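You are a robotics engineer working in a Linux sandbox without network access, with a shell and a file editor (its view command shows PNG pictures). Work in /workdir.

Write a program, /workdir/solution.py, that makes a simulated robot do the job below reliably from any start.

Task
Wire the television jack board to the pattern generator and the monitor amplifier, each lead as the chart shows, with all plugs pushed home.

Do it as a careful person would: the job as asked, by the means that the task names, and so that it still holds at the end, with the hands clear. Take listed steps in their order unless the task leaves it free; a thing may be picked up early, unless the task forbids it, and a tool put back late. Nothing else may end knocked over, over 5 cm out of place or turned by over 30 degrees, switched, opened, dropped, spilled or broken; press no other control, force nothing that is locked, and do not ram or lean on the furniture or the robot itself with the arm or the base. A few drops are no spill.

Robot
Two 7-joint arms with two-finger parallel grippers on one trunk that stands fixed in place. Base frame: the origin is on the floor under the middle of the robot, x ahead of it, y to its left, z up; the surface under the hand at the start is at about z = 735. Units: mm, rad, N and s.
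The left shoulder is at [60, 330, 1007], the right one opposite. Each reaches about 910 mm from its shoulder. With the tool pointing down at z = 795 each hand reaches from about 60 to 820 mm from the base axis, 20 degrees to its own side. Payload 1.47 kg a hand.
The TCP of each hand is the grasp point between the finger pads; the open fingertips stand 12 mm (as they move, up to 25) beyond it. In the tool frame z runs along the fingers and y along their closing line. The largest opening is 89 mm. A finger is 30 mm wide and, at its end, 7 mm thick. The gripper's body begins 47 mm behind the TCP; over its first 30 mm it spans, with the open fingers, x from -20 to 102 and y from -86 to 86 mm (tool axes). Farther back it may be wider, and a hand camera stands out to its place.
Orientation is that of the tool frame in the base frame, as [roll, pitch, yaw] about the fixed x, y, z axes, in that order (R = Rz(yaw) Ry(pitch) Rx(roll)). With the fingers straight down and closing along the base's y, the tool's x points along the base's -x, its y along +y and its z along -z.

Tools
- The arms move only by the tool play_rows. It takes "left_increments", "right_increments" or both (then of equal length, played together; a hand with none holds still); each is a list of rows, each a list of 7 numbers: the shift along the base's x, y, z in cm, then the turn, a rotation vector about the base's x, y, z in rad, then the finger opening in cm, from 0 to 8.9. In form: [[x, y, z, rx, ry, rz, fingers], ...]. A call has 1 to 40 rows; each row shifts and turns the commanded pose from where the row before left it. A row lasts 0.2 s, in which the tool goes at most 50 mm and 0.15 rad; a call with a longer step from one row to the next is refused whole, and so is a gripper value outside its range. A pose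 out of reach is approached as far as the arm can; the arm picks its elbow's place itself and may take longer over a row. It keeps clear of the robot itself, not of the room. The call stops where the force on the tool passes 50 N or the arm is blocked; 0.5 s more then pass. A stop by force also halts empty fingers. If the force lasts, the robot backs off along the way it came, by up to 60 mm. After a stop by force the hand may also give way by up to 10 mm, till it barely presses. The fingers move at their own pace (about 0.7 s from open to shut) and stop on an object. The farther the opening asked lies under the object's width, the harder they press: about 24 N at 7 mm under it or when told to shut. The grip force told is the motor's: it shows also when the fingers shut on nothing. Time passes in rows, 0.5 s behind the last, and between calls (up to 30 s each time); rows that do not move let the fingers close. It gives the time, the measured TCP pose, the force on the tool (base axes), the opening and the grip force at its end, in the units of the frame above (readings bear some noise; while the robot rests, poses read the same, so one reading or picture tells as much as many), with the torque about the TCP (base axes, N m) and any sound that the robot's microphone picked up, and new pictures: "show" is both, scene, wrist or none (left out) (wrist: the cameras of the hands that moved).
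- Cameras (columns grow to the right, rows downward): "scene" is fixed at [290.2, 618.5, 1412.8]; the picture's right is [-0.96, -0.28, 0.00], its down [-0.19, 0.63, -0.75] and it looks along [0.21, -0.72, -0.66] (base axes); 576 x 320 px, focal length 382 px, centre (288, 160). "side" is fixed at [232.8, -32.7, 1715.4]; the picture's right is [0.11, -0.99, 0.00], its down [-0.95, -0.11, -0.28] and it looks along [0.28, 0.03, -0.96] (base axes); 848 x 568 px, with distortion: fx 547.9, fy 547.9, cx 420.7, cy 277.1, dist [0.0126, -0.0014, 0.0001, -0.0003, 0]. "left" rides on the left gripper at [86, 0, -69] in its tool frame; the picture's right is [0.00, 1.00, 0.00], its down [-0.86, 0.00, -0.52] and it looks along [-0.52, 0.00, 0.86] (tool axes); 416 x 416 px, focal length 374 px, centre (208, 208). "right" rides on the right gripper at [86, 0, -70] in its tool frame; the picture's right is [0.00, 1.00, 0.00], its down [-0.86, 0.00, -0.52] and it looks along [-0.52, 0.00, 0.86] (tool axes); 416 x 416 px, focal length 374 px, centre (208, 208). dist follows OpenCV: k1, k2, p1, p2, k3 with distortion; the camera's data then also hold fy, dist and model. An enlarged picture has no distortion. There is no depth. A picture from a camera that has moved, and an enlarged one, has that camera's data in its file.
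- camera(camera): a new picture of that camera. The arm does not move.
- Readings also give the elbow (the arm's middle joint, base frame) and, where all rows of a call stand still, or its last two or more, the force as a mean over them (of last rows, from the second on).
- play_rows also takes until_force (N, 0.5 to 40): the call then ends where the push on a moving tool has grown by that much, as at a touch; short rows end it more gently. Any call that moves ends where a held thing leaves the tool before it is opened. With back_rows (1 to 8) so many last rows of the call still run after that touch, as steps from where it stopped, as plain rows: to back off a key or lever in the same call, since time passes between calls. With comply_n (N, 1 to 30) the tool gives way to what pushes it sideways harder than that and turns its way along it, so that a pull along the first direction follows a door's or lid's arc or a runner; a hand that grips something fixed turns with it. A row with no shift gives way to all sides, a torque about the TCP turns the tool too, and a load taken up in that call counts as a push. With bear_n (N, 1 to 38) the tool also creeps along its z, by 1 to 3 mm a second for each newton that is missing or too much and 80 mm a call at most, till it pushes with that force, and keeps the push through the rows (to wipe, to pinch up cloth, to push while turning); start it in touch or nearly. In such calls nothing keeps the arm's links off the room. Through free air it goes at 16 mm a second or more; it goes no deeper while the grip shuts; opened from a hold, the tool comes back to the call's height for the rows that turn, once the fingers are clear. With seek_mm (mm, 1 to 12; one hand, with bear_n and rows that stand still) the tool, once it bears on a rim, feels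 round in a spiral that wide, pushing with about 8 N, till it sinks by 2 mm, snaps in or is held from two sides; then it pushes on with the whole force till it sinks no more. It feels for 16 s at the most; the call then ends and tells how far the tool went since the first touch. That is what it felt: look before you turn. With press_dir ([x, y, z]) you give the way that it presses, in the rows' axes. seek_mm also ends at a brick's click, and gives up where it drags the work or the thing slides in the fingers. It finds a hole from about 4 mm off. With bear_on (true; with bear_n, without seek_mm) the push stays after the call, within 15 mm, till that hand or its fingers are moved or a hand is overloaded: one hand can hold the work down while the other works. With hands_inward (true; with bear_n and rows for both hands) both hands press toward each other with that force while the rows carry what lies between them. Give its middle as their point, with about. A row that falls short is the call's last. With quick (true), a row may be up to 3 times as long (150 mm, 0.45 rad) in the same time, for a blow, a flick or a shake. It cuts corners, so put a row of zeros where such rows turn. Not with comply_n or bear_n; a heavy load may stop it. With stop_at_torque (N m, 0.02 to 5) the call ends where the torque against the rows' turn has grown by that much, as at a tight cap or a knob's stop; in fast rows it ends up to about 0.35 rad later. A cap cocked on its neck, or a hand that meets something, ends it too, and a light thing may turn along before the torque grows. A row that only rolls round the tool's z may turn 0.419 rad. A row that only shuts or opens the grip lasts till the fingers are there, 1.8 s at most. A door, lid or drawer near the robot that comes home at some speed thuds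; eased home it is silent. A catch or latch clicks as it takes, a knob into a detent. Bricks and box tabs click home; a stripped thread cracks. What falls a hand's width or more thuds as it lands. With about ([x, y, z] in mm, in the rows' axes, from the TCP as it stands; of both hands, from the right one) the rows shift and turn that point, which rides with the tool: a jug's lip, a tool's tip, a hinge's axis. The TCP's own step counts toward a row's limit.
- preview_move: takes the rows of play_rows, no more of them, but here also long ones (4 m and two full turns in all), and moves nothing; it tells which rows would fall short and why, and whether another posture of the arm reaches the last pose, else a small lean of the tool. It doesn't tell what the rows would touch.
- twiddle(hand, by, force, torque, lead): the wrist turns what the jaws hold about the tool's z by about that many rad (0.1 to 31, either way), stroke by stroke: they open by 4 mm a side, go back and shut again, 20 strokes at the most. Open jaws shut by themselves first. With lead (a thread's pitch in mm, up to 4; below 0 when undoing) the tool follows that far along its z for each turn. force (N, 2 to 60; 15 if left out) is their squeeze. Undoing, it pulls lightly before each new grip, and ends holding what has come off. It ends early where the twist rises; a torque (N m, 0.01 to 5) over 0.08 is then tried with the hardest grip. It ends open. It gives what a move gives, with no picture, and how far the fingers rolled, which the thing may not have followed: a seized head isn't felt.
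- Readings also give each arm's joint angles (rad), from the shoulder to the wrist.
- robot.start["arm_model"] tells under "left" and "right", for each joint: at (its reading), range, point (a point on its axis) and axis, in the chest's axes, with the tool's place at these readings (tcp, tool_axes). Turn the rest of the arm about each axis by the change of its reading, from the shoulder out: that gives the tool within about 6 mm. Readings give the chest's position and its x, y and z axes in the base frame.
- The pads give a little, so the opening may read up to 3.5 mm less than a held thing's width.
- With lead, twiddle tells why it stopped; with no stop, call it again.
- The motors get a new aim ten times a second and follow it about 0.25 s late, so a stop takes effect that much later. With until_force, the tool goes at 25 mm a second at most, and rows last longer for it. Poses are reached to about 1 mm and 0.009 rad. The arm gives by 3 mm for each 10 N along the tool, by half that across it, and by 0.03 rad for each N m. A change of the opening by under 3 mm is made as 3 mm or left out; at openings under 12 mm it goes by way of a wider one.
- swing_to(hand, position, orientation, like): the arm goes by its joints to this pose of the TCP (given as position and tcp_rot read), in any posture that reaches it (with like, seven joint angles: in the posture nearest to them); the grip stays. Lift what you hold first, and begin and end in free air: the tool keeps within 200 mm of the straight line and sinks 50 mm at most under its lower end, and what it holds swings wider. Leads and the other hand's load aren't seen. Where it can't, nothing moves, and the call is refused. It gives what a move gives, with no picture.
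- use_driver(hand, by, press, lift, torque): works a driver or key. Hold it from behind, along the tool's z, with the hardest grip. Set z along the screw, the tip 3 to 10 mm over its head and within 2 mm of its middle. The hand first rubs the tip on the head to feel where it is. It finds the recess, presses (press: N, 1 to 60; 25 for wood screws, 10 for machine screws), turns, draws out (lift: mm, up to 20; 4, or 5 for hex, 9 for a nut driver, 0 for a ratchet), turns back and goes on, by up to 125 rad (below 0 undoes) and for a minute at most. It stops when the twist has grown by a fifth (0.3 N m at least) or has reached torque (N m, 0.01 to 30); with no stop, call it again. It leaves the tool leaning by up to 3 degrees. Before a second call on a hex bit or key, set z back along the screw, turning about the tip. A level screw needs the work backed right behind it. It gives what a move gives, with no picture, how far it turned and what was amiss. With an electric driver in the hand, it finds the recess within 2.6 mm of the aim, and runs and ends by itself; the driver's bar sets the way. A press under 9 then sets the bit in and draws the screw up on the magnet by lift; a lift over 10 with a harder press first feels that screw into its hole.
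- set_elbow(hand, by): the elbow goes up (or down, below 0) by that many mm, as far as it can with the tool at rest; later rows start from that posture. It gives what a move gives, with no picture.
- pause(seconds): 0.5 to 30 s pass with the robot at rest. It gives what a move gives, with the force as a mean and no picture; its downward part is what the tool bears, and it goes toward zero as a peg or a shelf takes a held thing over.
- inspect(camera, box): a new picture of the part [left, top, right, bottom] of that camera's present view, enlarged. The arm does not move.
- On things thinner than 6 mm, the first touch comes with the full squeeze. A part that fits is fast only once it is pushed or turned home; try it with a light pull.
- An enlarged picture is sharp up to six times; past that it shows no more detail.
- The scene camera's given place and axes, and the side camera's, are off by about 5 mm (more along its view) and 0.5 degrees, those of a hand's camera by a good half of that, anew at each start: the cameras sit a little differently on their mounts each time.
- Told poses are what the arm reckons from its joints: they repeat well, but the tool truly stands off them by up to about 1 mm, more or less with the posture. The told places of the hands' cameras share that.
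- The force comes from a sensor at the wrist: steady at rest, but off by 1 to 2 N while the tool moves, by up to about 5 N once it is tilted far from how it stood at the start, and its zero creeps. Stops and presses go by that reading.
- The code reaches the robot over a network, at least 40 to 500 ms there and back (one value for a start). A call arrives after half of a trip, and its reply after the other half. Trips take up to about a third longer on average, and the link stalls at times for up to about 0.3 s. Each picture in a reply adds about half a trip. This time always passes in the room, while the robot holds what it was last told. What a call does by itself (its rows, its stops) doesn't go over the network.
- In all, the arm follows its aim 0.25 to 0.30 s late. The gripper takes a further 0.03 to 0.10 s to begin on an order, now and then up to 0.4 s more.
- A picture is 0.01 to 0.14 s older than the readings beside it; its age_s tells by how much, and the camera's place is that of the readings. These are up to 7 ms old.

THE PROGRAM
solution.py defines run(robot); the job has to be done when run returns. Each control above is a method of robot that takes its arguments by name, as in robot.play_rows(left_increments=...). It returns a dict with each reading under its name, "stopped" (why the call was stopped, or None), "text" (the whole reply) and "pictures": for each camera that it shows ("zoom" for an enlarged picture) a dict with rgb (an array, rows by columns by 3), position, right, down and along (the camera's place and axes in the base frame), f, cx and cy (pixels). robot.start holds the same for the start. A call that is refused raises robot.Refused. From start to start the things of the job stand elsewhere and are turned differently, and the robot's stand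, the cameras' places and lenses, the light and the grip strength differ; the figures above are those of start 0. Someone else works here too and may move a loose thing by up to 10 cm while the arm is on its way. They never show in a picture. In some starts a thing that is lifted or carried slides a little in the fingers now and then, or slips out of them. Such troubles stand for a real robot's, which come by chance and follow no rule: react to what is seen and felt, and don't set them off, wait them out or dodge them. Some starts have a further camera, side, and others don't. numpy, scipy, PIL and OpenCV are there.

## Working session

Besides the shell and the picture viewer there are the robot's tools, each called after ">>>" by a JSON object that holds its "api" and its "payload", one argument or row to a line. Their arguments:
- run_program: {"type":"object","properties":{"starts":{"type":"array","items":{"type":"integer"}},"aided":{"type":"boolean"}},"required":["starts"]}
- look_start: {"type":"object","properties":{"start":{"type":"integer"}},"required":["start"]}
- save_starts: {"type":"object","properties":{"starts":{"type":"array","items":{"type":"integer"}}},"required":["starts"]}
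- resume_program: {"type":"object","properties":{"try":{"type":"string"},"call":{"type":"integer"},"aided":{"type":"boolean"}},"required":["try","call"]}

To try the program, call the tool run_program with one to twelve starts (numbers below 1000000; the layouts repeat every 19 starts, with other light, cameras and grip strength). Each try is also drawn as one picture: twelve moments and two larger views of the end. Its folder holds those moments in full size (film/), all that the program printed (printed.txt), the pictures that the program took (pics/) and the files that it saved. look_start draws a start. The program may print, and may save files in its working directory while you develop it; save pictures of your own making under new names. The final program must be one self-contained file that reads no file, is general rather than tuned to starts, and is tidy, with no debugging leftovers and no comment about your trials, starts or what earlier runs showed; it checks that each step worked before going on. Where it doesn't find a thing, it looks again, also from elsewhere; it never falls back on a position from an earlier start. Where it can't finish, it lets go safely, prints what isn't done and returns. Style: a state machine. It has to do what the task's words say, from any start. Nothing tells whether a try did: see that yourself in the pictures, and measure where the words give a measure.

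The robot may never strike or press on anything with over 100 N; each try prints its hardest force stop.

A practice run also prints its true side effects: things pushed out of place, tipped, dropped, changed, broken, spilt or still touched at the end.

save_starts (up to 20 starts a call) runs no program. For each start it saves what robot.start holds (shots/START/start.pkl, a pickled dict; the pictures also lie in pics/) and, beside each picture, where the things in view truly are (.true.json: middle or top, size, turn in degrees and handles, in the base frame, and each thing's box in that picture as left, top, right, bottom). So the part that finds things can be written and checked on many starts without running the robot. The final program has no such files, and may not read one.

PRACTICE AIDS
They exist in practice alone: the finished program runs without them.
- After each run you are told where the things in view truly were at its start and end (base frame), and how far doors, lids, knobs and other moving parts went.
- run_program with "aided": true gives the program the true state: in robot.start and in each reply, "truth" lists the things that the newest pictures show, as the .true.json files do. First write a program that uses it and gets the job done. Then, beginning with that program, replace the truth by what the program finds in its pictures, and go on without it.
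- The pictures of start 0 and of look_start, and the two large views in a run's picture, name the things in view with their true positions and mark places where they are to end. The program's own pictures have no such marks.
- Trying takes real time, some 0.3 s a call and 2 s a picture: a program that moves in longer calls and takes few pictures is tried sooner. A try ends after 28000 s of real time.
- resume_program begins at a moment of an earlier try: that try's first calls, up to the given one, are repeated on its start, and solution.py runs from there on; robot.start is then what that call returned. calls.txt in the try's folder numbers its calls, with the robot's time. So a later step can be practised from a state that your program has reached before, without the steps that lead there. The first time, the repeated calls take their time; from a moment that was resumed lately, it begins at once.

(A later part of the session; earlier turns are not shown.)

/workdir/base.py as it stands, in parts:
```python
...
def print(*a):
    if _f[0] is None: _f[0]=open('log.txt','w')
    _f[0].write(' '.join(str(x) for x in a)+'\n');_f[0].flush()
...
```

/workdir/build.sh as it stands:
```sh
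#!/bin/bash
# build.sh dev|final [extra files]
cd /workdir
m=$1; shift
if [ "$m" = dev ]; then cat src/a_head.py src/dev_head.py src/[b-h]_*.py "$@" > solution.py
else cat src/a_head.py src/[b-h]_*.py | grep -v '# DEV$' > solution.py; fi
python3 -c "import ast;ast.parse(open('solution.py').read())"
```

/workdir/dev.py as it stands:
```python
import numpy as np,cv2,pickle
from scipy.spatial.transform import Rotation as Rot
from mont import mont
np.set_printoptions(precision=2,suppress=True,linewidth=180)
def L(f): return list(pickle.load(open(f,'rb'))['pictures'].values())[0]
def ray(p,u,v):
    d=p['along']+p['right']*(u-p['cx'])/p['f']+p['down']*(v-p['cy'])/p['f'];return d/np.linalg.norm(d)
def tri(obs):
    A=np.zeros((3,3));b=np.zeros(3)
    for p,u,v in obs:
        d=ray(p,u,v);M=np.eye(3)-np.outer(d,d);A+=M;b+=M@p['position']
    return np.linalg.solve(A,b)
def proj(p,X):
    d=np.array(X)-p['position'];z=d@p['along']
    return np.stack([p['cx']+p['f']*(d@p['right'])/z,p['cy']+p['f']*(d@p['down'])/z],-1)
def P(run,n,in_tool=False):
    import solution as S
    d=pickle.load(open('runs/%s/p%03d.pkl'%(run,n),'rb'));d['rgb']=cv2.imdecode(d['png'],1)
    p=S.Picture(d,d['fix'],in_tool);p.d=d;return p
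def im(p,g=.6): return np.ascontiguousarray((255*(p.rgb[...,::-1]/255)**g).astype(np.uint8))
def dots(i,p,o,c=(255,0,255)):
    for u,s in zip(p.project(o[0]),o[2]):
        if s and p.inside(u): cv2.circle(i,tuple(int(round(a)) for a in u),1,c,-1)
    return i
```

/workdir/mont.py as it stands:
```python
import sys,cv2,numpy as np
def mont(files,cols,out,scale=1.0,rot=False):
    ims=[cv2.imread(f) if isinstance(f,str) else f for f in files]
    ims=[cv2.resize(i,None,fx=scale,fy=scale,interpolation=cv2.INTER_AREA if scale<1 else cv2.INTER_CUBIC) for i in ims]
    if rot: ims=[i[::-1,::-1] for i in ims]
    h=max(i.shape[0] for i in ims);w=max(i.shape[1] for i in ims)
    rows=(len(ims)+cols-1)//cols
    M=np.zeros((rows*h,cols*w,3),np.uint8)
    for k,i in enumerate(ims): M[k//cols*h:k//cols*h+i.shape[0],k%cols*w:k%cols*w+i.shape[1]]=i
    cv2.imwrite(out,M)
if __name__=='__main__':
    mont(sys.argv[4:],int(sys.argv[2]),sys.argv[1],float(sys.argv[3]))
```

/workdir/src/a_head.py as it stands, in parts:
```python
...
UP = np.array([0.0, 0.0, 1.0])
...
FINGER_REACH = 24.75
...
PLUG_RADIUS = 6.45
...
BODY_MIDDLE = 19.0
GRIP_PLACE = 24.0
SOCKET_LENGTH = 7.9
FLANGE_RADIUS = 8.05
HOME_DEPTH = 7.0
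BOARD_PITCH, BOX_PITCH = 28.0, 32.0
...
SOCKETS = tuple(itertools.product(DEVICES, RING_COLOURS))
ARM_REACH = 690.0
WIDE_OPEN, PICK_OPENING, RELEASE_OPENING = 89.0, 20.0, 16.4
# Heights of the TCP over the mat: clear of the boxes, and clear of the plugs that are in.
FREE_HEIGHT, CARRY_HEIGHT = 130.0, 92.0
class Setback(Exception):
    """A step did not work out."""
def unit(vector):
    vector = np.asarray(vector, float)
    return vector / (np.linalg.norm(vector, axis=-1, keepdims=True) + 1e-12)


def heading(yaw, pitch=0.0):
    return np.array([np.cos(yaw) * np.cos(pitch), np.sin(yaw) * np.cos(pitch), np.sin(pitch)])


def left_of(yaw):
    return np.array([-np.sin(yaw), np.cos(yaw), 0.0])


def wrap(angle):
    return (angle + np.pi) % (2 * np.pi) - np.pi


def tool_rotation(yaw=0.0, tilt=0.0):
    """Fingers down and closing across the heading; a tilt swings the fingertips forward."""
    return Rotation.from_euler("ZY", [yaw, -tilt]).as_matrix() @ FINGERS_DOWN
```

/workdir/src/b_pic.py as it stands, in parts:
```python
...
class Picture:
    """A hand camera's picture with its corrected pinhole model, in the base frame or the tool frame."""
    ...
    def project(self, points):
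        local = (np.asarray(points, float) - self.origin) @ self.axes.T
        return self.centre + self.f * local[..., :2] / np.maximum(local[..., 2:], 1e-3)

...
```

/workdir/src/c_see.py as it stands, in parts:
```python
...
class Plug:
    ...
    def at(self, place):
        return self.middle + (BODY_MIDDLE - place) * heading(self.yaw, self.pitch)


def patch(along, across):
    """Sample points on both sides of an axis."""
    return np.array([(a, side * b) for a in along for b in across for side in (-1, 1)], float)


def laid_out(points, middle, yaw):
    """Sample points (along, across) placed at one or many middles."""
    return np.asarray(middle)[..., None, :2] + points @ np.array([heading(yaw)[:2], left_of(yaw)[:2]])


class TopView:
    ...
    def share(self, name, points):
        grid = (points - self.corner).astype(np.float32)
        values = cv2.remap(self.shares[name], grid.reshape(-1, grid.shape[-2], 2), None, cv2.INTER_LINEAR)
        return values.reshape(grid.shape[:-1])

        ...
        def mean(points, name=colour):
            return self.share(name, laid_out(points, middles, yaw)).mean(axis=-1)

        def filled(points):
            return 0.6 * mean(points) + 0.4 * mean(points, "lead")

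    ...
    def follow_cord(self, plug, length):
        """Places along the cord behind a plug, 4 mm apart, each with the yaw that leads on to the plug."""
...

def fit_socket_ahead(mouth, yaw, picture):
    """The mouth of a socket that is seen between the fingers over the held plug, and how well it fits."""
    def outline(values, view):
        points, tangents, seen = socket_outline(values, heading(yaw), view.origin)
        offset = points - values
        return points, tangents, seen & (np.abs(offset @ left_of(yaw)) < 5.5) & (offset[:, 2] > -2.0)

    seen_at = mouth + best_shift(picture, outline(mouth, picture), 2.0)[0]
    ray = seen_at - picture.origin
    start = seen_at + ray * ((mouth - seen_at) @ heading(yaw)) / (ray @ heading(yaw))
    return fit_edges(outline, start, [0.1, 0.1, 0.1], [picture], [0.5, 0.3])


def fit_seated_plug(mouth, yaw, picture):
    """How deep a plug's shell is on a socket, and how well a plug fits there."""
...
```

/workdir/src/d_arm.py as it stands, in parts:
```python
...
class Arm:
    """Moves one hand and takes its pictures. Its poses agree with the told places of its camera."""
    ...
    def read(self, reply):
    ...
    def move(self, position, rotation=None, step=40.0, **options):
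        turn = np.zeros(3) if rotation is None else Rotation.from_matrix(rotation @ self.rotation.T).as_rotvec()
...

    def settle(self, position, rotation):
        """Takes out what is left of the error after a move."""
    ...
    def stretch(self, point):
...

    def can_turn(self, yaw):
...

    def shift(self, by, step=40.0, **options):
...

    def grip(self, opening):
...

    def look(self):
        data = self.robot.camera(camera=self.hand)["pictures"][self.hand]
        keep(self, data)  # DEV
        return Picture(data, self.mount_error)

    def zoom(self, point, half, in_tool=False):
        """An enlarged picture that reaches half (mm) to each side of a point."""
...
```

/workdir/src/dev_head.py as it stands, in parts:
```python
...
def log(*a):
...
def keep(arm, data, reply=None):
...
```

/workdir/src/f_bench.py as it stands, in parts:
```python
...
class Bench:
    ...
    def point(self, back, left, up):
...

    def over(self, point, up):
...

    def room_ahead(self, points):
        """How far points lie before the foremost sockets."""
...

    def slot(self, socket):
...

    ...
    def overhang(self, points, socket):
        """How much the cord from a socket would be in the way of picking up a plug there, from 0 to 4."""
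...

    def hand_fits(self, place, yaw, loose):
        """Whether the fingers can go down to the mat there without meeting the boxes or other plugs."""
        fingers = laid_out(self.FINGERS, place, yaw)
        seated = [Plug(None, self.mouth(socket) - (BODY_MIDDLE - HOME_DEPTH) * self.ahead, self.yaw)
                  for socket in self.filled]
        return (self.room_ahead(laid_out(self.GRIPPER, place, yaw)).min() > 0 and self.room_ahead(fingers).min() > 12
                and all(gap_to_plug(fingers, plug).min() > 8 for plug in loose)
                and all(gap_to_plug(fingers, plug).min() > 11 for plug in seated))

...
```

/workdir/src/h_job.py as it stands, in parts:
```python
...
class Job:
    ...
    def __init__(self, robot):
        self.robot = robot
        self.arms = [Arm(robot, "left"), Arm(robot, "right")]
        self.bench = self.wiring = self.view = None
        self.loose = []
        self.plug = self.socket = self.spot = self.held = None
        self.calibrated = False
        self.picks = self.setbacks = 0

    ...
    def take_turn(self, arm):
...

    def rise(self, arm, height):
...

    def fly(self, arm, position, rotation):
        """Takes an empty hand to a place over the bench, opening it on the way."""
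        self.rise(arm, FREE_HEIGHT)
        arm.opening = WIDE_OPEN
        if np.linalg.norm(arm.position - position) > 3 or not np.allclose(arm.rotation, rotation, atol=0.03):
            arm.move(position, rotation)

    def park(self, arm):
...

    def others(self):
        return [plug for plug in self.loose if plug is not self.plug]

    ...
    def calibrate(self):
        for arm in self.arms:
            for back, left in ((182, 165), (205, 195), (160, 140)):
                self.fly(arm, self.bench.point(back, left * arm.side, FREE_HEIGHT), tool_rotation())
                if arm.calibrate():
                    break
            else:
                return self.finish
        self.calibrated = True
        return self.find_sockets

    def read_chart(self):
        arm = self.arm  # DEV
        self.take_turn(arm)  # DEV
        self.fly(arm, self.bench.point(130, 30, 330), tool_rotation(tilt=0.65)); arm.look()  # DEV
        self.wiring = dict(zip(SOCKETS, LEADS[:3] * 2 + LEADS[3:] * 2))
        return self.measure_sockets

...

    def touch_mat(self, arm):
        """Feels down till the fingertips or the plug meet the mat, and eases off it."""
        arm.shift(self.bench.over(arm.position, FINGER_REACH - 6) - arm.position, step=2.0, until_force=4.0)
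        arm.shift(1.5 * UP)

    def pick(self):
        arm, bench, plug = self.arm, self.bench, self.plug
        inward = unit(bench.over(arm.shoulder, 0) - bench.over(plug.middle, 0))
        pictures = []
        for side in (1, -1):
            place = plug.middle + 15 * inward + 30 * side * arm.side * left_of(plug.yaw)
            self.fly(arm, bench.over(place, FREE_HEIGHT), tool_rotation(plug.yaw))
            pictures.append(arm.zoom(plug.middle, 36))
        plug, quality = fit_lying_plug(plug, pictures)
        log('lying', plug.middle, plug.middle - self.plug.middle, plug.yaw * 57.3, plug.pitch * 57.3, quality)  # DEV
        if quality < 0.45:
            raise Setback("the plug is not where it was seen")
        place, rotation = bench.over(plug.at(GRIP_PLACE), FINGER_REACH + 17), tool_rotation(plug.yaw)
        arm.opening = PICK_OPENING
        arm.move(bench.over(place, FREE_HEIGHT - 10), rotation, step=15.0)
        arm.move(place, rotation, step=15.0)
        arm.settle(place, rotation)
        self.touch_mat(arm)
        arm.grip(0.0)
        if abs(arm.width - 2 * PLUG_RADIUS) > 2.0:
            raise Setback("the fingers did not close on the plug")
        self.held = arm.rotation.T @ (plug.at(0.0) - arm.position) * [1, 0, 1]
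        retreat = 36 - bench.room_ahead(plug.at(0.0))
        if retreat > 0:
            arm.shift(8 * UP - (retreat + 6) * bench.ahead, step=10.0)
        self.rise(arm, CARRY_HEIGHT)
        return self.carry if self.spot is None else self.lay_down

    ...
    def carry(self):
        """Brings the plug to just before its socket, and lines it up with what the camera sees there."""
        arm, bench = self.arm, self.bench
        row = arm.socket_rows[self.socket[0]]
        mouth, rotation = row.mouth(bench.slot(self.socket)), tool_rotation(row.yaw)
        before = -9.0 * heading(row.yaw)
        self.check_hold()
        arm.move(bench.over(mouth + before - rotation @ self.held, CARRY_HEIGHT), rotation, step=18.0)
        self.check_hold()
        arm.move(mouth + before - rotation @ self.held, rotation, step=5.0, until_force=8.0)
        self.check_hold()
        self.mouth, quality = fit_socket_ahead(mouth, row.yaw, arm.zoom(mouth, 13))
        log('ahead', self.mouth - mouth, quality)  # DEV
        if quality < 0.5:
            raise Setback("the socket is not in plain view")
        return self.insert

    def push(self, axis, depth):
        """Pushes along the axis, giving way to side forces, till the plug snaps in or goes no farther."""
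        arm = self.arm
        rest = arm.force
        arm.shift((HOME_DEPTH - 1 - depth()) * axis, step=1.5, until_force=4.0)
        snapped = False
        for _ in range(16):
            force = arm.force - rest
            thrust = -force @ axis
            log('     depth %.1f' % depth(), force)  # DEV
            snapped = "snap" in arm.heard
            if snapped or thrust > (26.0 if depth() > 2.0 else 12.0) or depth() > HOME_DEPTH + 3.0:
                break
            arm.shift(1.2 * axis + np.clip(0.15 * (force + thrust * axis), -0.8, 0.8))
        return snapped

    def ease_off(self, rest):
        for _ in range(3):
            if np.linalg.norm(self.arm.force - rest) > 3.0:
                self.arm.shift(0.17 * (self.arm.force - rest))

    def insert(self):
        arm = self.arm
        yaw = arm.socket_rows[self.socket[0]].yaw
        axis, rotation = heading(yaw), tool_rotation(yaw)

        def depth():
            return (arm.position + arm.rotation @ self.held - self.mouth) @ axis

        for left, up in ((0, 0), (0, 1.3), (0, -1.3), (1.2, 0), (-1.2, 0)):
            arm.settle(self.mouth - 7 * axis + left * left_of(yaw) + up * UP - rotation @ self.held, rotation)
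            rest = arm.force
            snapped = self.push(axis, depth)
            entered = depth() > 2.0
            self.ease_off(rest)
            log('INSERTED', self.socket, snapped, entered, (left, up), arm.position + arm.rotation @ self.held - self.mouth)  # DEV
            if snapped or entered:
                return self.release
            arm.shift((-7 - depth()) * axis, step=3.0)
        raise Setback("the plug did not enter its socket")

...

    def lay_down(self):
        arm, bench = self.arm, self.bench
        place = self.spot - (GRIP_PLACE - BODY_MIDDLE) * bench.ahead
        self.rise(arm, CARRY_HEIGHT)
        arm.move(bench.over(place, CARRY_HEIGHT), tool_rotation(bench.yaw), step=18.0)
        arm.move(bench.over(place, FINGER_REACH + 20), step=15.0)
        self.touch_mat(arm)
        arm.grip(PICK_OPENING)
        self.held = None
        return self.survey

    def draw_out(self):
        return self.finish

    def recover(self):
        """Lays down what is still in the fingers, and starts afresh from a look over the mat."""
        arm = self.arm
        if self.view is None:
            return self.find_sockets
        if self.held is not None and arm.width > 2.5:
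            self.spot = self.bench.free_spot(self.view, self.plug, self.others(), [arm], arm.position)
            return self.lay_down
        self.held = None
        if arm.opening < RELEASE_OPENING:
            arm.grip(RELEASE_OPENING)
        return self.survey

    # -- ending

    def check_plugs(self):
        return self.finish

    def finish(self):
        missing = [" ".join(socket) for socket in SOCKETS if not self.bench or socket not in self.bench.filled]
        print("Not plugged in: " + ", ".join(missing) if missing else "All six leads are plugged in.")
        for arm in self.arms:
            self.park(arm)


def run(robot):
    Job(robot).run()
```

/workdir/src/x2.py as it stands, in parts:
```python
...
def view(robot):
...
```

>>> {"api": "run_program", "payload": {
  "starts": [0],
  "aided": true
}}

```text
start 0: the program ran to its end; ended at 324 s after 275 calls; force stops 0; side effects: none; picture: runs/008_start0/film.png
truly, at the start (base frame, mm): yellow patch lead middle [398.0, 142.0, 748.0]; yellow patch plug middle [523.0, 164.0, 752.0], turned -90.0 degrees; yellow patch plug middle [523.0, 120.0, 752.0], turned -90.0 degrees; white patch lead middle [398.0, -182.0, 748.0]; white patch plug middle [522.0, -160.0, 752.0], turned -90.0 degrees; white patch plug middle [522.0, -204.0, 752.0], turned -90.0 degrees; red patch lead middle [398.0, 250.0, 748.0]; red patch plug middle [523.0, 272.0, 752.0], turned -90.0 degrees; red patch plug middle [523.0, 228.0, 752.0], turned -90.0 degrees; green patch lead middle [398.0, -74.0, 748.0]; green patch plug middle [522.0, -52.0, 752.0], turned -90.0 degrees; green patch plug middle [522.0, -96.0, 752.0], turned -90.0 degrees; grey patch lead middle [398.0, 34.0, 748.0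]; grey patch plug middle [523.0, 56.0, 752.0], turned -90.0 degrees; grey patch plug middle [522.0, 12.0, 752.0], turned -90.0 degrees; blue patch lead middle [398.0, -290.0, 748.0]
truly, at the end (base frame, mm): yellow patch lead middle [429.0, 180.0, 758.0]; yellow patch plug middle [572.0, 205.0, 788.0], turned -90.0 degrees; yellow patch plug middle [523.0, 119.0, 752.0], turned -88.0 degrees; white patch lead middle [443.0, -62.0, 760.0]; white patch plug middle [573.0, 30.0, 788.0], turned -90.0 degrees; white patch plug middle [524.0, -205.0, 752.0], turned -124.0 degrees; red patch lead middle [398.0, 250.0, 748.0]; red patch plug middle [523.0, 272.0, 752.0], turned -90.0 degrees; red patch plug middle [523.0, 228.0, 752.0], turned -90.0 degrees; green patch lead middle [431.0, -48.0, 757.0]; green patch plug middle [573.0, -42.0, 788.0], turned -90.0 degrees; green patch plug middle [523.0, -97.0, 752.0], turned -88.0 degrees; grey patch lead middle [429.0, -15.0, 758.0]; grey patch plug middle [523.0, 57.0, 752.0], turned -92.0 degrees; grey patch plug middle [573.0, -70.0, 788.0], turned -90.0 degrees; blue patch lead middle [398.0, -290.0, 748.0]
Not plugged in: GENERATOR L, GENERATOR R, AV IN VIDEO, AV IN R, AV OUT R, MONITOR VIDEO, MONITOR L, MONITOR R
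```

```bash
cd /workdir; grep -v -E "^[lr] t=|pic |^==|^loose" runs/008_start0/log.txt | cut -c1-130; grep loose runs/008_start0/log.txt | tail -1
```

```text
row [588.1  174.78 785.  ] 28.91 -> [589.76 175.16 779.7 ] -0.00 32.00 [np.float64(0.38), np.float64(0.78)]
row [589.69  33.88 785.  ] 29.85 -> [588.91  32.12 780.61] -0.00 28.00 [np.float64(0.87), np.float64(0.37)]
row [591.6  -70.29 785.  ] 26.21 -> [582.47 -71.21 790.09] -0.00 28.00 [np.float64(0.88), np.float64(0.32)]
row [ 590.43 -209.43  785.  ] 32.97 -> [ 582.63 -214.15  790.18] 0.00 32.00 [np.float64(0.36), np.float64(0.81)]
calib left [-2.48  0.62 -8.42 -0.89 -2.55 -2.44] 0.97
calib right [ 0.65  0.81  2.83 -3.33  3.57 -0.19] 0.93
row [587.73  32.57 785.  ] 27.25 -> [583.47  30.36 786.11] -0.00 28.00 [np.float64(0.88), np.float64(0.3)]
row [588.39 172.7  785.  ] 30.20 -> [584.06 173.41 786.01] -0.00 32.00 [np.float64(0.34), np.float64(0.83)]
row [ 591.54 -218.01  785.  ] 27.19 -> [ 579.99 -210.45  792.87] 0.00 28.00 [np.float64(0.42), np.float64(0.26)]
row [591.59 -71.57 785.  ] 26.05 -> [584.53 -71.81 787.67] -0.00 28.00 [np.float64(0.83), np.float64(0.34)]
row [ 590.37 -210.79  785.  ] 32.69 -> [ 584.31 -214.83  787.91] 0.00 32.00 [np.float64(0.4), np.float64(0.72)]
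measured left GENERATOR [583.74 172.65 785.79] -0.22 0.98 [-0.32 -0.76 -0.22]
measured left AV IN [583.75  29.77 785.65] -0.24 1.00 [ 0.28 -0.6  -0.46]
measured left AV OUT [583.   -70.09 785.41] -0.27 1.00 [-1.53  1.73 -2.26]
measured right GENERATOR [584.21 172.13 787.37] 0.19 0.72 [ 0.15 -1.28  1.36]
measured right AV IN [584.32  29.26 787.42] 0.16 1.00 [ 0.85 -1.1   1.31]
measured right AV OUT [584.25 -70.95 787.7 ] 0.20 1.00 [-0.28  0.86  0.04]
measured right MONITOR [ 583.98 -213.93  787.7 ] 0.20 1.00 [-0.33  0.9  -0.21]
CHOSE green [525.19 -54.36 752.  ] ('AV OUT', 'VIDEO') ['right', 'left'] ['right', 'left']
lying [523.4  -52.94 750.74] [-1.79  1.42 -1.26] -0.07 1.93 0.86
held [-24.62  -0.    20.46] -> [-24.51  -0.04  20.47] 1.16 0.78
held [-24.51  -0.04  20.47] -> [-24.41   0.06  20.45] 1.00 0.82
held [-24.41   0.06  20.45] -> [-24.32   0.01  20.42] 0.90 0.84
ahead [-0.06  0.11 -0.08] 0.90
     depth 6.3 [-0.4  0.3  0.6]
     depth 6.4 [-2.3 -0.3  0.7]
     depth 6.5 [-5.2 -0.5  1.4]
     depth 6.6 [-6.6 -0.7  0.9]
     depth 6.6 [-8.8 -0.7  1.8]
     depth 6.8 [-11.1  -1.6   3. ]
     depth 6.9 [-13.6  -1.4   3.9]
     depth 6.9 [-14.4  -2.    3.3]
     depth 7.1 [-16.6  -2.    4. ]
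     depth 7.9 [-16.1  -1.9   2.9]
INSERTED ('AV OUT', 'VIDEO') True True (0, 0) [ 7.95  0.27 -0.09]
JUDGE ('AV OUT', 'VIDEO') 7.52 0.89
CHOSE yellow [523.19 164.64 752.  ] ('GENERATOR', 'VIDEO') ['right', 'left'] ['left']
lying [522.23 163.94 750.38] [-0.97 -0.7  -1.62] -0.46 0.17 0.62
held [-23.46  -0.    19.93] -> [-23.17  -0.02  20.06] 0.43 0.83
held [-23.17  -0.02  20.06] -> [-23.18   0.01  20.04] 0.47 0.80
held [-23.18   0.01  20.04] -> [-23.08  -0.    20.04] 0.23 0.83
ahead [-0.04 -0.22  0.42] 0.96
     depth 5.6 [-0.6  0.   0.1]
     depth 5.6 [-3.  -0.2  1. ]
     depth 5.7 [-6.3  1.3  2.7]
     depth 5.7 [-7.9  0.9  3.4]
     depth 5.7 [-9.   0.7  2.2]
     depth 5.8 [-10.9   0.3   3.1]
     depth 5.8 [-12.4   1.3   2.9]
     depth 5.9 [-14.5   1.2   3.6]
     depth 6.2 [-17.9   0.7   4.1]
     depth 7.1 [-19.2   0.3   4.5]
INSERTED ('GENERATOR', 'VIDEO') True True (0, 0) [ 7.17  0.12 -0.09]
JUDGE ('GENERATOR', 'VIDEO') 7.60 0.88
CHOSE grey [520.19  13.64 752.  ] ('AV OUT', 'L') ['left', 'right'] ['left', 'right']
lying [523.44  10.94 751.12] [ 3.24 -2.7  -0.88] -0.06 1.97 0.81
held [-23.54  -0.    20.07] -> [-23.1   -0.1   20.27] 1.07 0.68
held [-23.1   -0.1   20.27] -> [-23.01   0.03  20.24] 0.97 0.89
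held [-23.01   0.03  20.24] -> [-22.93   0.1   20.19] 0.89 0.86
ahead [-0.04 -0.07 -0.04] 0.90
     depth 4.6 [-0.3  1.5  0. ]
     depth 6.3 [-2.1  1.4  0.9]
     depth 6.2 [-3.   1.4  0.7]
     depth 6.3 [-4.9  0.6  2.1]
     depth 6.4 [-7.3 -0.3  3.4]
     depth 6.4 [-9.2 -0.9  2.7]
     depth 6.5 [-14.   -1.7   4.6]
     depth 6.8 [-15.2  -2.    4.3]
     depth 6.9 [-15.3  -0.8   4.2]
     depth 7.7 [-17.   -1.    3.9]
INSERTED ('AV OUT', 'L') True True (0, 0) [7.76 0.24 0.12]
JUDGE ('AV OUT', 'L') 7.69 0.91
CHOSE white [ 526.19 -161.36  752.  ] ('AV IN', 'L') ['right', 'left'] ['right', 'left']
lying [ 523.58 -161.16  751.39] [-2.61  0.21 -0.61] 0.05 2.35 0.79
held [-23.98   0.    19.57] -> [-23.18   0.17  20.  ] 0.73 0.72
held [-23.18   0.17  20.  ] -> [-23.11   0.07  19.93] 0.74 0.76
held [-23.11   0.07  19.93] -> [-23.05   0.05  19.86] 0.74 0.84
ahead [ 0.   -0.28  0.24] 0.96
     depth -0.5 [ 0.3  0.6 -0.7]
     depth 0.3 [ 0.   0.9 -1.7]
     depth 1.4 [-0.3  1.6 -1.7]
     depth 3.1 [-0.1  0.7 -0.7]
     depth 3.9 [ 0.3  0.5 -0.6]
     depth 4.9 [ 0.2  0.4 -0.7]
     depth 6.0 [-2.4  0.7 -0.2]
     depth 6.2 [-4.2  0.   0.7]
     depth 6.2 [-6.7 -0.3  1.8]
     depth 6.4 [-8.3 -0.8  1.3]
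     depth 6.4 [-10.5  -1.8   2.5]
     depth 6.4 [-12.6  -2.1   2.9]
     depth 6.5 [-14.6  -2.    3.8]
     depth 6.6 [-16.   -2.5   2.9]
     depth 6.6 [-18.   -2.4   3.5]
     depth 7.5 [-18.   -2.3   2.8]
INSERTED ('AV IN', 'L') True True (0, 0) [ 7.69  0.51 -0.94]
JUDGE ('AV IN', 'L') 8.04 0.86
CHOSE white [ 526.69 -207.86  752.  ] ('GENERATOR', 'L') ['right'] ['left']
loose yellow 524 120 0 0.95 | white 526 -207 -36 1.00 | red 524 228 0 0.99 | red 524 271 0 0.98 | green 527 -98 0 0.97 | grey 523 57 0 0.98 | blue 525 -313 0 1.00 | blue 526 -269 0 0.99
```

View /workdir/runs/008_start0/film.png

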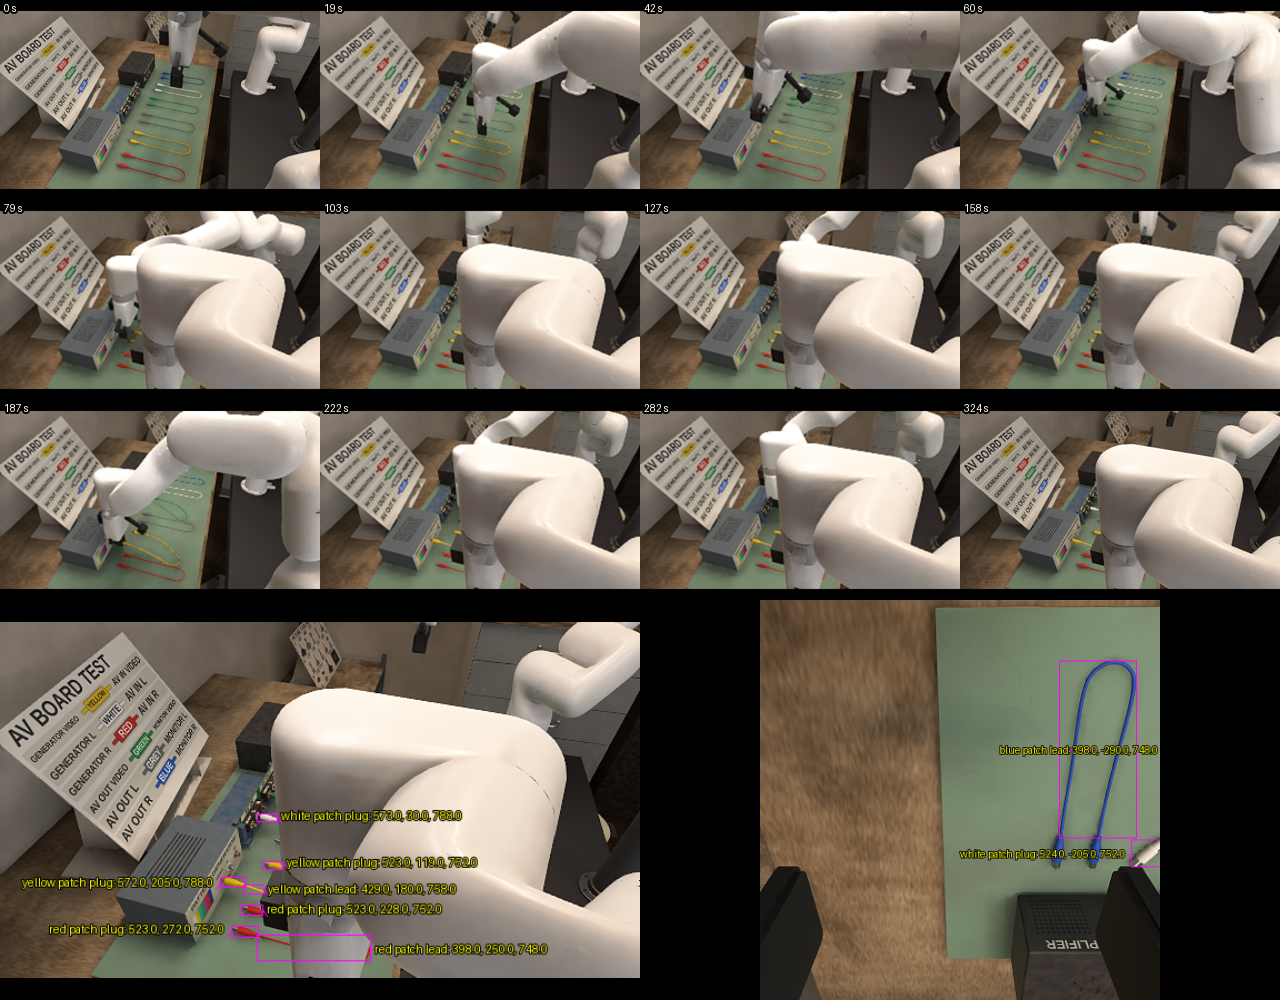

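```bash
cd /workdir && cat > src/x3.py <<'E'

def run(robot):
    A=Arm(robot,'left');B=Arm(robot,'right')
    A.move(np.array([380,250,950.]),tool_rotation(1.57))
    for o in (89,30,20):
        A.grip(o)
        p=Picture(robot.start['pictures']['scene'],np.zeros(6));c=p.project(A.position+[0,0,40]).astype(int)
        r=robot.inspect(camera='scene',box=[int(c[0]-90),int(c[1]-50),int(c[0]+90),int(c[1]+50)]);keep(A,r['pictures']['zoom'])
    for o in (0,14.5,0,13,14.5): A.grip(o)
E
./build.sh dev src/x3.py; grep -A6 "== read_chart" runs/008_start0/log.txt | cut -c1-100; grep -B3 loose runs/008_start0/log.txt | tail -4 | cut -c1-60
```

```text
== read_chart
r t=47.8 [ 329.9 -430.3 1020.5] [-0.  -0.1  0.1] F [ 0.4 -0.1  0.5] T [0.0, 0.07, -0.01] w 88.90 0.0
l t=49.9 [ 454.1    9.  1075.3] [  0.6 -37.2  -0.2] F [-0.5 -0.9 -0.3] T [0.13, -0.09, 0.06] w 88.90
   pic 27
== measure_sockets
l t=52.3 [546.1 174.  874.9] [-0.5 -0.2 -0. ] F [-0.5 -0.1 -0.4] T [0.0, -0.08, 0.0] w 88.90 0.10  
l t=53.8 [546.2 174.  811. ] [-0.4 -0.1 -0.2] F [ 0.1 -0.4  0. ] T [0.06, 0.02, 0.0] w 88.90 0.20  
   pic 92
l t=317.9 [ 400.6  130.2 1015.7] [-0.   0.2 -0.1] F [ 0.3  0
   pic 93
loose yellow 524 120 0 0.95 | white 526 -207 -36 1.00 | red 
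```

>>> {"api": "run_program", "payload": {
  "starts": [0],
  "aided": true
}}

```text
start 0: the program ran to its end; ended at 14 s after 12 calls; force stops 0; side effects: none; picture: runs/009_start0/film.png
truly, at the start (base frame, mm): yellow patch lead middle [398.0, 142.0, 748.0]; yellow patch plug middle [523.0, 164.0, 752.0], turned -90.0 degrees; yellow patch plug middle [523.0, 120.0, 752.0], turned -90.0 degrees; white patch lead middle [398.0, -182.0, 748.0]; white patch plug middle [522.0, -160.0, 752.0], turned -90.0 degrees; white patch plug middle [522.0, -204.0, 752.0], turned -90.0 degrees; red patch lead middle [398.0, 250.0, 748.0]; red patch plug middle [523.0, 272.0, 752.0], turned -90.0 degrees; red patch plug middle [523.0, 228.0, 752.0], turned -90.0 degrees; green patch lead middle [398.0, -74.0, 748.0]; green patch plug middle [522.0, -52.0, 752.0], turned -90.0 degrees; green patch plug middle [522.0, -96.0, 752.0], turned -90.0 degrees; grey patch lead middle [398.0, 34.0, 748.0]; grey patch plug middle [523.0, 56.0, 752.0], turned -90.0 degrees; grey patch plug middle [522.0, 12.0, 752.0], turned -90.0 degrees; blue patch lead middle [398.0, -290.0, 748.0]
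truly, at the end (base frame, mm): yellow patch lead middle [398.0, 142.0, 748.0]; yellow patch plug middle [523.0, 164.0, 752.0], turned -90.0 degrees; yellow patch plug middle [523.0, 120.0, 752.0], turned -90.0 degrees; white patch lead middle [398.0, -182.0, 748.0]; white patch plug middle [522.0, -160.0, 752.0], turned -90.0 degrees; white patch plug middle [522.0, -204.0, 752.0], turned -90.0 degrees; red patch lead middle [398.0, 250.0, 748.0]; red patch plug middle [523.0, 272.0, 752.0], turned -90.0 degrees; red patch plug middle [523.0, 228.0, 752.0], turned -90.0 degrees; green patch lead middle [398.0, -74.0, 748.0]; green patch plug middle [522.0, -52.0, 752.0], turned -90.0 degrees; green patch plug middle [522.0, -96.0, 752.0], turned -90.0 degrees; grey patch lead middle [398.0, 34.0, 748.0]; grey patch plug middle [523.0, 56.0, 752.0], turned -90.0 degrees; grey patch plug middle [522.0, 12.0, 752.0], turned -90.0 degrees; blue patch lead middle [398.0, -290.0, 748.0]
```

```bash
cd /workdir && grep "^l" runs/009_start0/log.txt | sed 's/.* w /w /'; python3 -c "
from dev import *
import solution as S
ims=[]
R=S.tool_rotation(1.57)
for n in (0,2):
    p=P('009_start0',n);i=im(p,.45)
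    for z in (-47,-77):
      for w,c in ((86,(0,0,255)),(60,(0,255,0))):
        q=p.project(np.array([380,250,950.])+np.array([[-20,-w,z],[-20,w,z],[20,w,z],[20,-w,z]])@R.T).astype(np.int32)
        cv2.polylines(i,[q],True,c,1)
    ims.append(i)
mont(ims,2,'v/a.png',1.4)
mont([im(P('008_start0',n),.8) for n in (27,93,92)],3,'v/b.png',1.2,True)"
```

```text
w 88.90 0.00  
w 88.90 0.10  
w 29.70 0.00  
w 19.60 0.00  
w 0.00 19.70  
w 14.70 0.10  
w 0.00 19.40  
w 12.90 0.00  
w 12.90 0.00  
```

View /workdir/v/a.png

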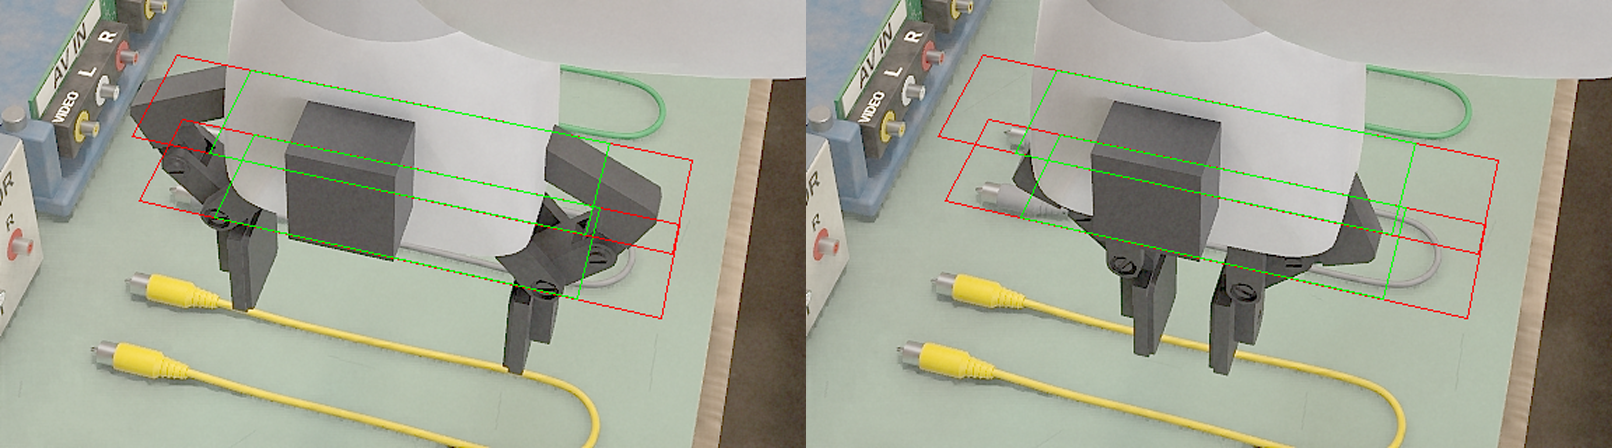

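View /workdir/v/b.png

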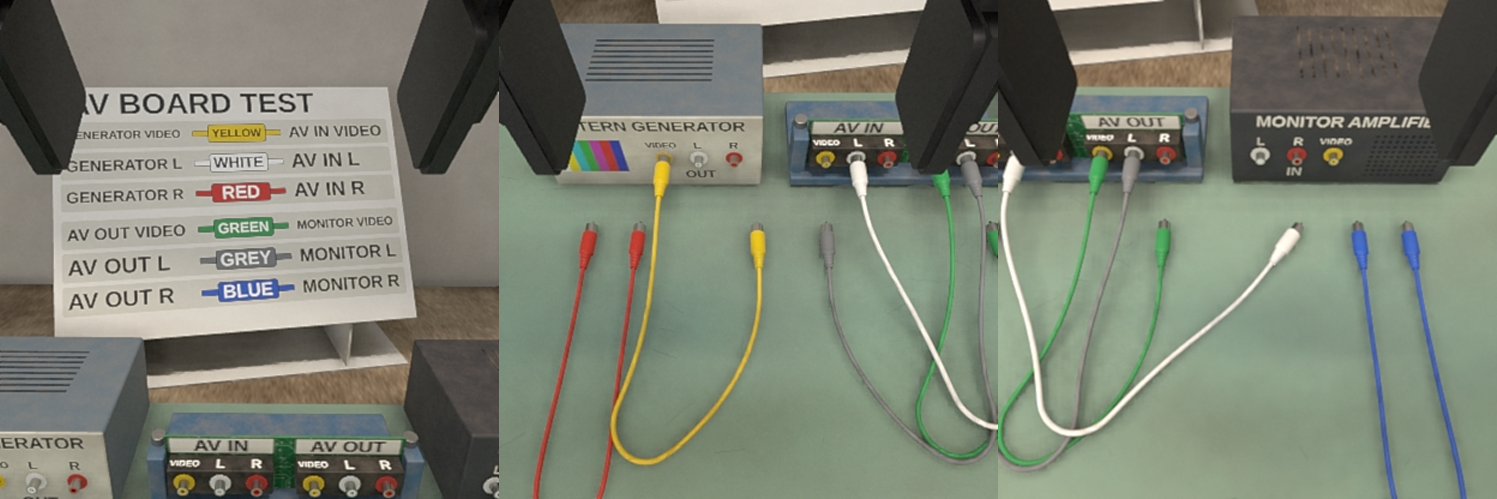

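```bash
cd /workdir && cat > ed.py <<'E'
def sub(f,a,b):
    f='src/'+f;s=open(f).read();assert s.count(a)==1,(f,a,s.count(a));open(f,'w').write(s.replace(a,b))
def between(f,a,b,new):
    f='src/'+f;s=open(f).read();i=s.index(a);j=s.index(b,i) if b else len(s);open(f,'w').write(s[:i]+new+s[j:])
E
python3 - <<'E'
from ed import *
sub('a_head.py','HOME_DEPTH = 7.0','HOME_DEPTH = 7.6')
sub('a_head.py','GRIP_PLACE = 24.0','GRIP_PLACE = 24.0\nBOOT_PLACE = 46.0')
sub('a_head.py','89.0, 20.0, 16.4','89.0, 20.0, 15.5')
sub('f_bench.py','(86,)','(60,)')
sub('f_bench.py','.min() > 0 and','.min() > -3 and')
between('h_job.py','    def push(self','    def lay_down','''    def push(self, axis, depth):
        """Pushes along the axis, giving way to side forces, till the plug snaps in or goes no farther."""
        arm = self.arm
        rest = arm.force
        arm.shift((HOME_DEPTH + 1 - depth()) * axis, step=1.5, until_force=5.0)
        for _ in range(14):
            force = arm.force - rest
            thrust, entered = -force @ axis, depth() > 2.0
            log('     depth %.1f' % depth(), force)  # DEV
            if "snap" in arm.heard or thrust > (27.0 if entered else 11.0) or depth() > HOME_DEPTH + 3.0:
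                break
            arm.shift((2.5 if entered else 1.2) * axis + np.clip(0.2 * (force + thrust * axis), -1.0, 1.0))
        snapped = "snap" in arm.heard
        for _ in range(4):
            if np.linalg.norm(arm.force - rest) > 3.0:
                arm.shift(0.25 * (arm.force - rest))
        return snapped, entered

    def insert(self):
        arm = self.arm
        yaw = arm.socket_rows[self.socket[0]].yaw
        axis, rotation = heading(yaw), tool_rotation(yaw)

        def depth():
            return (arm.position + arm.rotation @ self.held - self.mouth) @ axis

        for left, up in ((0, 0), (0, 1.3), (0, -1.3), (1.2, 0), (-1.2, 0)):
            arm.settle(self.mouth - 7 * axis + left * left_of(yaw) + up * UP - rotation @ self.held, rotation)
            snapped, entered = self.push(axis, depth)
            log('INSERTED', self.socket, snapped, entered, (left, up), arm.position + arm.rotation @ self.held - self.mouth, arm.force)  # DEV
            if snapped or entered:
                self.held = None
                self.bench.filled.add(self.socket)
                self.plugged_by[self.socket] = arm
                self.let_go(arm)
                return self.withdraw if snapped else self.press_home
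            arm.shift((-7 - depth()) * axis, step=3.0)
        raise Setback("the plug did not enter its socket")

    def let_go(self, arm):
        """Opens no wider than it takes, for the plugs beside are close."""
        for opening in (RELEASE_OPENING, RELEASE_OPENING + 1.5, PICK_OPENING):
            arm.grip(opening)
            if arm.width > 2 * PLUG_RADIUS + 1.5:
                return

    def press_home(self):
        """Takes a plug that is in its socket by the boot, and pushes on its shoulder."""
        arm = self.arm
        mouth, yaw = self.socket_pose(self.socket)
        axis, rotation = heading(yaw), tool_rotation(yaw)
        start = mouth + (HOME_DEPTH - 2.0 - BOOT_PLACE) * axis + (FINGER_REACH - 7.0) * UP
        arm.opening = RELEASE_OPENING
        if arm.position[2] > start[2] + 10:
            arm.move(self.bench.over(start, CARRY_HEIGHT), rotation, step=10.0)
        arm.move(start, rotation, step=5.0, until_force=8.0)
        arm.settle(start, rotation)
        arm.grip(0.0)
        result = \\
        self.push(axis, lambda: (arm.position - start) @ axis + 3.0)
        log('PRESSED', self.socket, result)  # DEV
        self.pressed.append(self.socket)
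        self.let_go(arm)
        return self.withdraw

    def withdraw(self):
        self.arm.move(self.arm.position + 20 * UP, step=5.0)
        return self.inspect_plug(self.socket) or self.survey

    def inspect_plug(self, socket):
        """Looks at a filled socket; gives the state that puts it right, or None where the plug is home."""
        arm = self.arm
        mouth, yaw = self.socket_pose(socket)
        self.fly(arm, self.bench.over(mouth - 25 * heading(yaw), FREE_HEIGHT - 15), tool_rotation(yaw))
        depth, quality = fit_seated_plug(mouth, yaw, arm.zoom(mouth - 12 * heading(yaw), 30))
        log('JUDGE', socket, depth, quality)  # DEV
        if quality < 0.5:
            self.bench.filled.discard(socket)
            return self.survey
        if depth < HOME_DEPTH - 0.8 and self.pressed.count(socket) < 2:
            self.socket = socket
            return self.press_home
        return None

''')
sub('h_job.py','''    def others(self):''','''    def socket_pose(self, socket):
        """A socket's mouth and yaw as the working arm has measured them."""
        row = self.arm.socket_rows[socket[0]]
        return row.mouth(self.bench.slot(socket)), row.yaw

    def others(self):''')
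sub('h_job.py','''        row = arm.socket_rows[self.socket[0]]
        mouth, rotation = row.mouth(bench.slot(self.socket)), tool_rotation(row.yaw)
        before = -9.0 * heading(row.yaw)
''','''        mouth, yaw = self.socket_pose(self.socket)
        before, rotation = -9.0 * heading(yaw), tool_rotation(yaw)
''')
sub('h_job.py','fit_socket_ahead(mouth, row.yaw,','fit_socket_ahead(mouth, yaw,')
sub('h_job.py','        self.loose = []\n','        self.loose, self.pressed, self.plugged_by = [], [], {}\n')
sub('h_job.py','self.spot = self.held = None','self.spot = self.held = self.mouth = None')
sub('h_job.py','        self.rise(arm, FREE_HEIGHT)\n        arm.opening = WIDE','        self.rise(arm, FREE_HEIGHT - 15)\n        arm.opening = WIDE')
between('h_job.py','    def draw_out','    def recover','''    def draw_out(self):
        """Draws a plug that the fingers cannot get at into the open by its cord."""
        bench, plug = self.bench, self.plug
        holds = []
        for count, (place, cord_yaw) in enumerate(self.view.follow_cord(plug, 160)):
            under = laid_out(patch(range(-18, 19, 3), range(1, 20, 2)), place, cord_yaw)
            clutter = (self.view.share("lead", under) - self.view.share(plug.colour, under)).mean()
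            cost = abs(count - 5) + 200 * clutter + 2 * sum(bench.overhang(place, socket) for socket in bench.filled)
            holds += [(cost + abs(wrap(yaw)) + arm.stretch(place) / 100, arm, place, yaw)
                      for arm, yaw in itertools.product(self.arms, (cord_yaw, cord_yaw + np.pi))
                      if arm.stretch(place) < ARM_REACH and arm.can_turn(yaw) and bench.hand_fits(place, yaw, self.loose)]
        if not holds:
            raise Setback("there is no place to take the cord")
        _, arm, place, yaw = min(holds, key=lambda hold: hold[0])
        log('DRAW', arm.hand, place, yaw, len(holds))  # DEV
        self.take_turn(arm)
        self.fly(arm, bench.over(place, FREE_HEIGHT), tool_rotation(yaw))
        self.go_down(place, yaw, 0.5)
        arm.grip(0.0)
        if not 1.0 < arm.width < 6.0:
            raise Setback("the fingers did not close on the cord")
        arm.shift(10 * UP)
        way = unit(0.6 * unit(place - plug.middle) - bench.ahead)
        arm.shift(np.clip(260 - bench.room_ahead(place), 20, 65) * way, step=5.0, until_force=5.0)
        arm.grip(PICK_OPENING)
        return self.survey

''')
between('h_job.py','    def touch_mat','    def pick','''    def go_down(self, place, yaw, clearance):
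        """Goes down from over a place till the fingertips or the held plug meet the mat, and eases off it."""
        arm, bench, rotation = self.arm, self.bench, tool_rotation(yaw)
        if arm.opening > PICK_OPENING:
            arm.opening = PICK_OPENING
            arm.move(bench.over(place, FREE_HEIGHT - 10), rotation, step=15.0)
        arm.move(bench.over(place, FINGER_REACH + 17), rotation, step=12.0)
        arm.settle(bench.over(place, FINGER_REACH + 17), rotation)
        arm.shift(-23 * UP, step=2.0, until_force=4.0)
        arm.shift(clearance * UP)

''')
between('h_job.py','        place, rotation = bench.over(plug.at(GRIP_PLACE)','        arm.grip(0.0)','        self.go_down(plug.at(GRIP_PLACE), plug.yaw, 1.5)\n')
between('h_job.py','        arm.move(bench.over(place, FINGER_REACH + 20)','        arm.grip(PICK','        self.go_down(place, bench.yaw, 0.5)\n')
between('h_job.py','    def check_plugs','    def finish','''    def check_plugs(self):
        """Looks at every plug once more, for a later cord may have tugged at it."""
        for arm in list(self.arms):
            self.take_turn(arm)
            for socket in SOCKETS:
                remedy = self.inspect_plug(socket) if self.plugged_by[socket] is arm else None
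                if remedy:
                    return remedy
        return self.finish

''')
sub('h_job.py','self.bench.point(130, 30, 330), tool_rotation(tilt=0.65)','self.bench.point(130, 30, 330), tool_rotation(tilt=0.85)')
sub('h_job.py','''        for arm in self.arms:
            self.park(arm)
''','''        for arm in self.arms:  # DEV
            if self.bench: self.fly(arm, self.bench.point(182, 150 * arm.side, 270), tool_rotation()); arm.look()  # DEV
        for arm in self.arms:
            self.park(arm)
''')
sub('h_job.py',"        log('lying',","        log('turn', arm.reply.get(arm.hand + \" joints allow a turn about the tool's z of\"), arm.reply[arm.hand + '_joint angles'])  # DEV\n        log('lying',")
sub('d_arm.py','''        data = self.robot.camera(camera=self.hand)["pictures"][self.hand]
        keep(self, data)  # DEV
        return Picture(data, self.mount_error)''','''        reply = self.robot.camera(camera=self.hand)
        keep(self, reply["pictures"][self.hand], reply)  # DEV
        return Picture(reply["pictures"][self.hand], self.mount_error)''')
E
./build.sh dev
cat > rep.py <<'E'
import sys,re,glob,numpy as np
for d in sorted(glob.glob('runs/%s*'%sys.argv[1])):
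    L=open(d+'/log.txt').read().splitlines()
    num=lambda s:[float(x) for x in re.findall(r'-?\d+\.?\d*',s)]
    J=np.array([num(l)[-2:] for l in L if l.startswith('JUDGE')] or [[0,0]])
    q=lambda k:min([num(l)[-1] for l in L if l.startswith(k)] or [0])
    g=[float(m.group(1)) for l in L for m in [re.search(r' w 13\.\d+ (\d+\.\d+)',l)] if m]
    F=max([np.linalg.norm(num(m.group(1))) for l in L for m in [re.search(r' F \[(.*?)\]',l)] if m])
    n=lambda k:sum(k in l for l in L)
    print(d[5:],'grip %.1f Fmax %.0f'%(np.median(g or [0]),F),'picks',n('== pick'),'lay',n('== lay_down'),'draw',n('== draw'),'snap',n("'snap'"),'pop',n('pop'),'press',n('PRESSED'),'judge %.1f..%.1f q%.2f'%(J[:,0].min(),J[:,0].max(),J[:,1].min()),'q lying %.2f held %.2f ahead %.2f calib %.2f'%(q('lying'),q('held'),q('ahead'),q('calib')))
    k=0
    for i,l in enumerate(L):
        if l.startswith(('SETBACK','DRAW')) or (l.startswith('INSERTED') and ('(0, 0)' not in l or 'False False' in l)) or (l.startswith('PRESSED') and '(True' not in l) or ('heard' in l and "'snap'" not in l):
            k+=1
            if k<9: print('    ',i+1,l[:110] if 'heard' not in l else l[:40]+l[l.index('{'):])
E
```

```text
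(no output)
```

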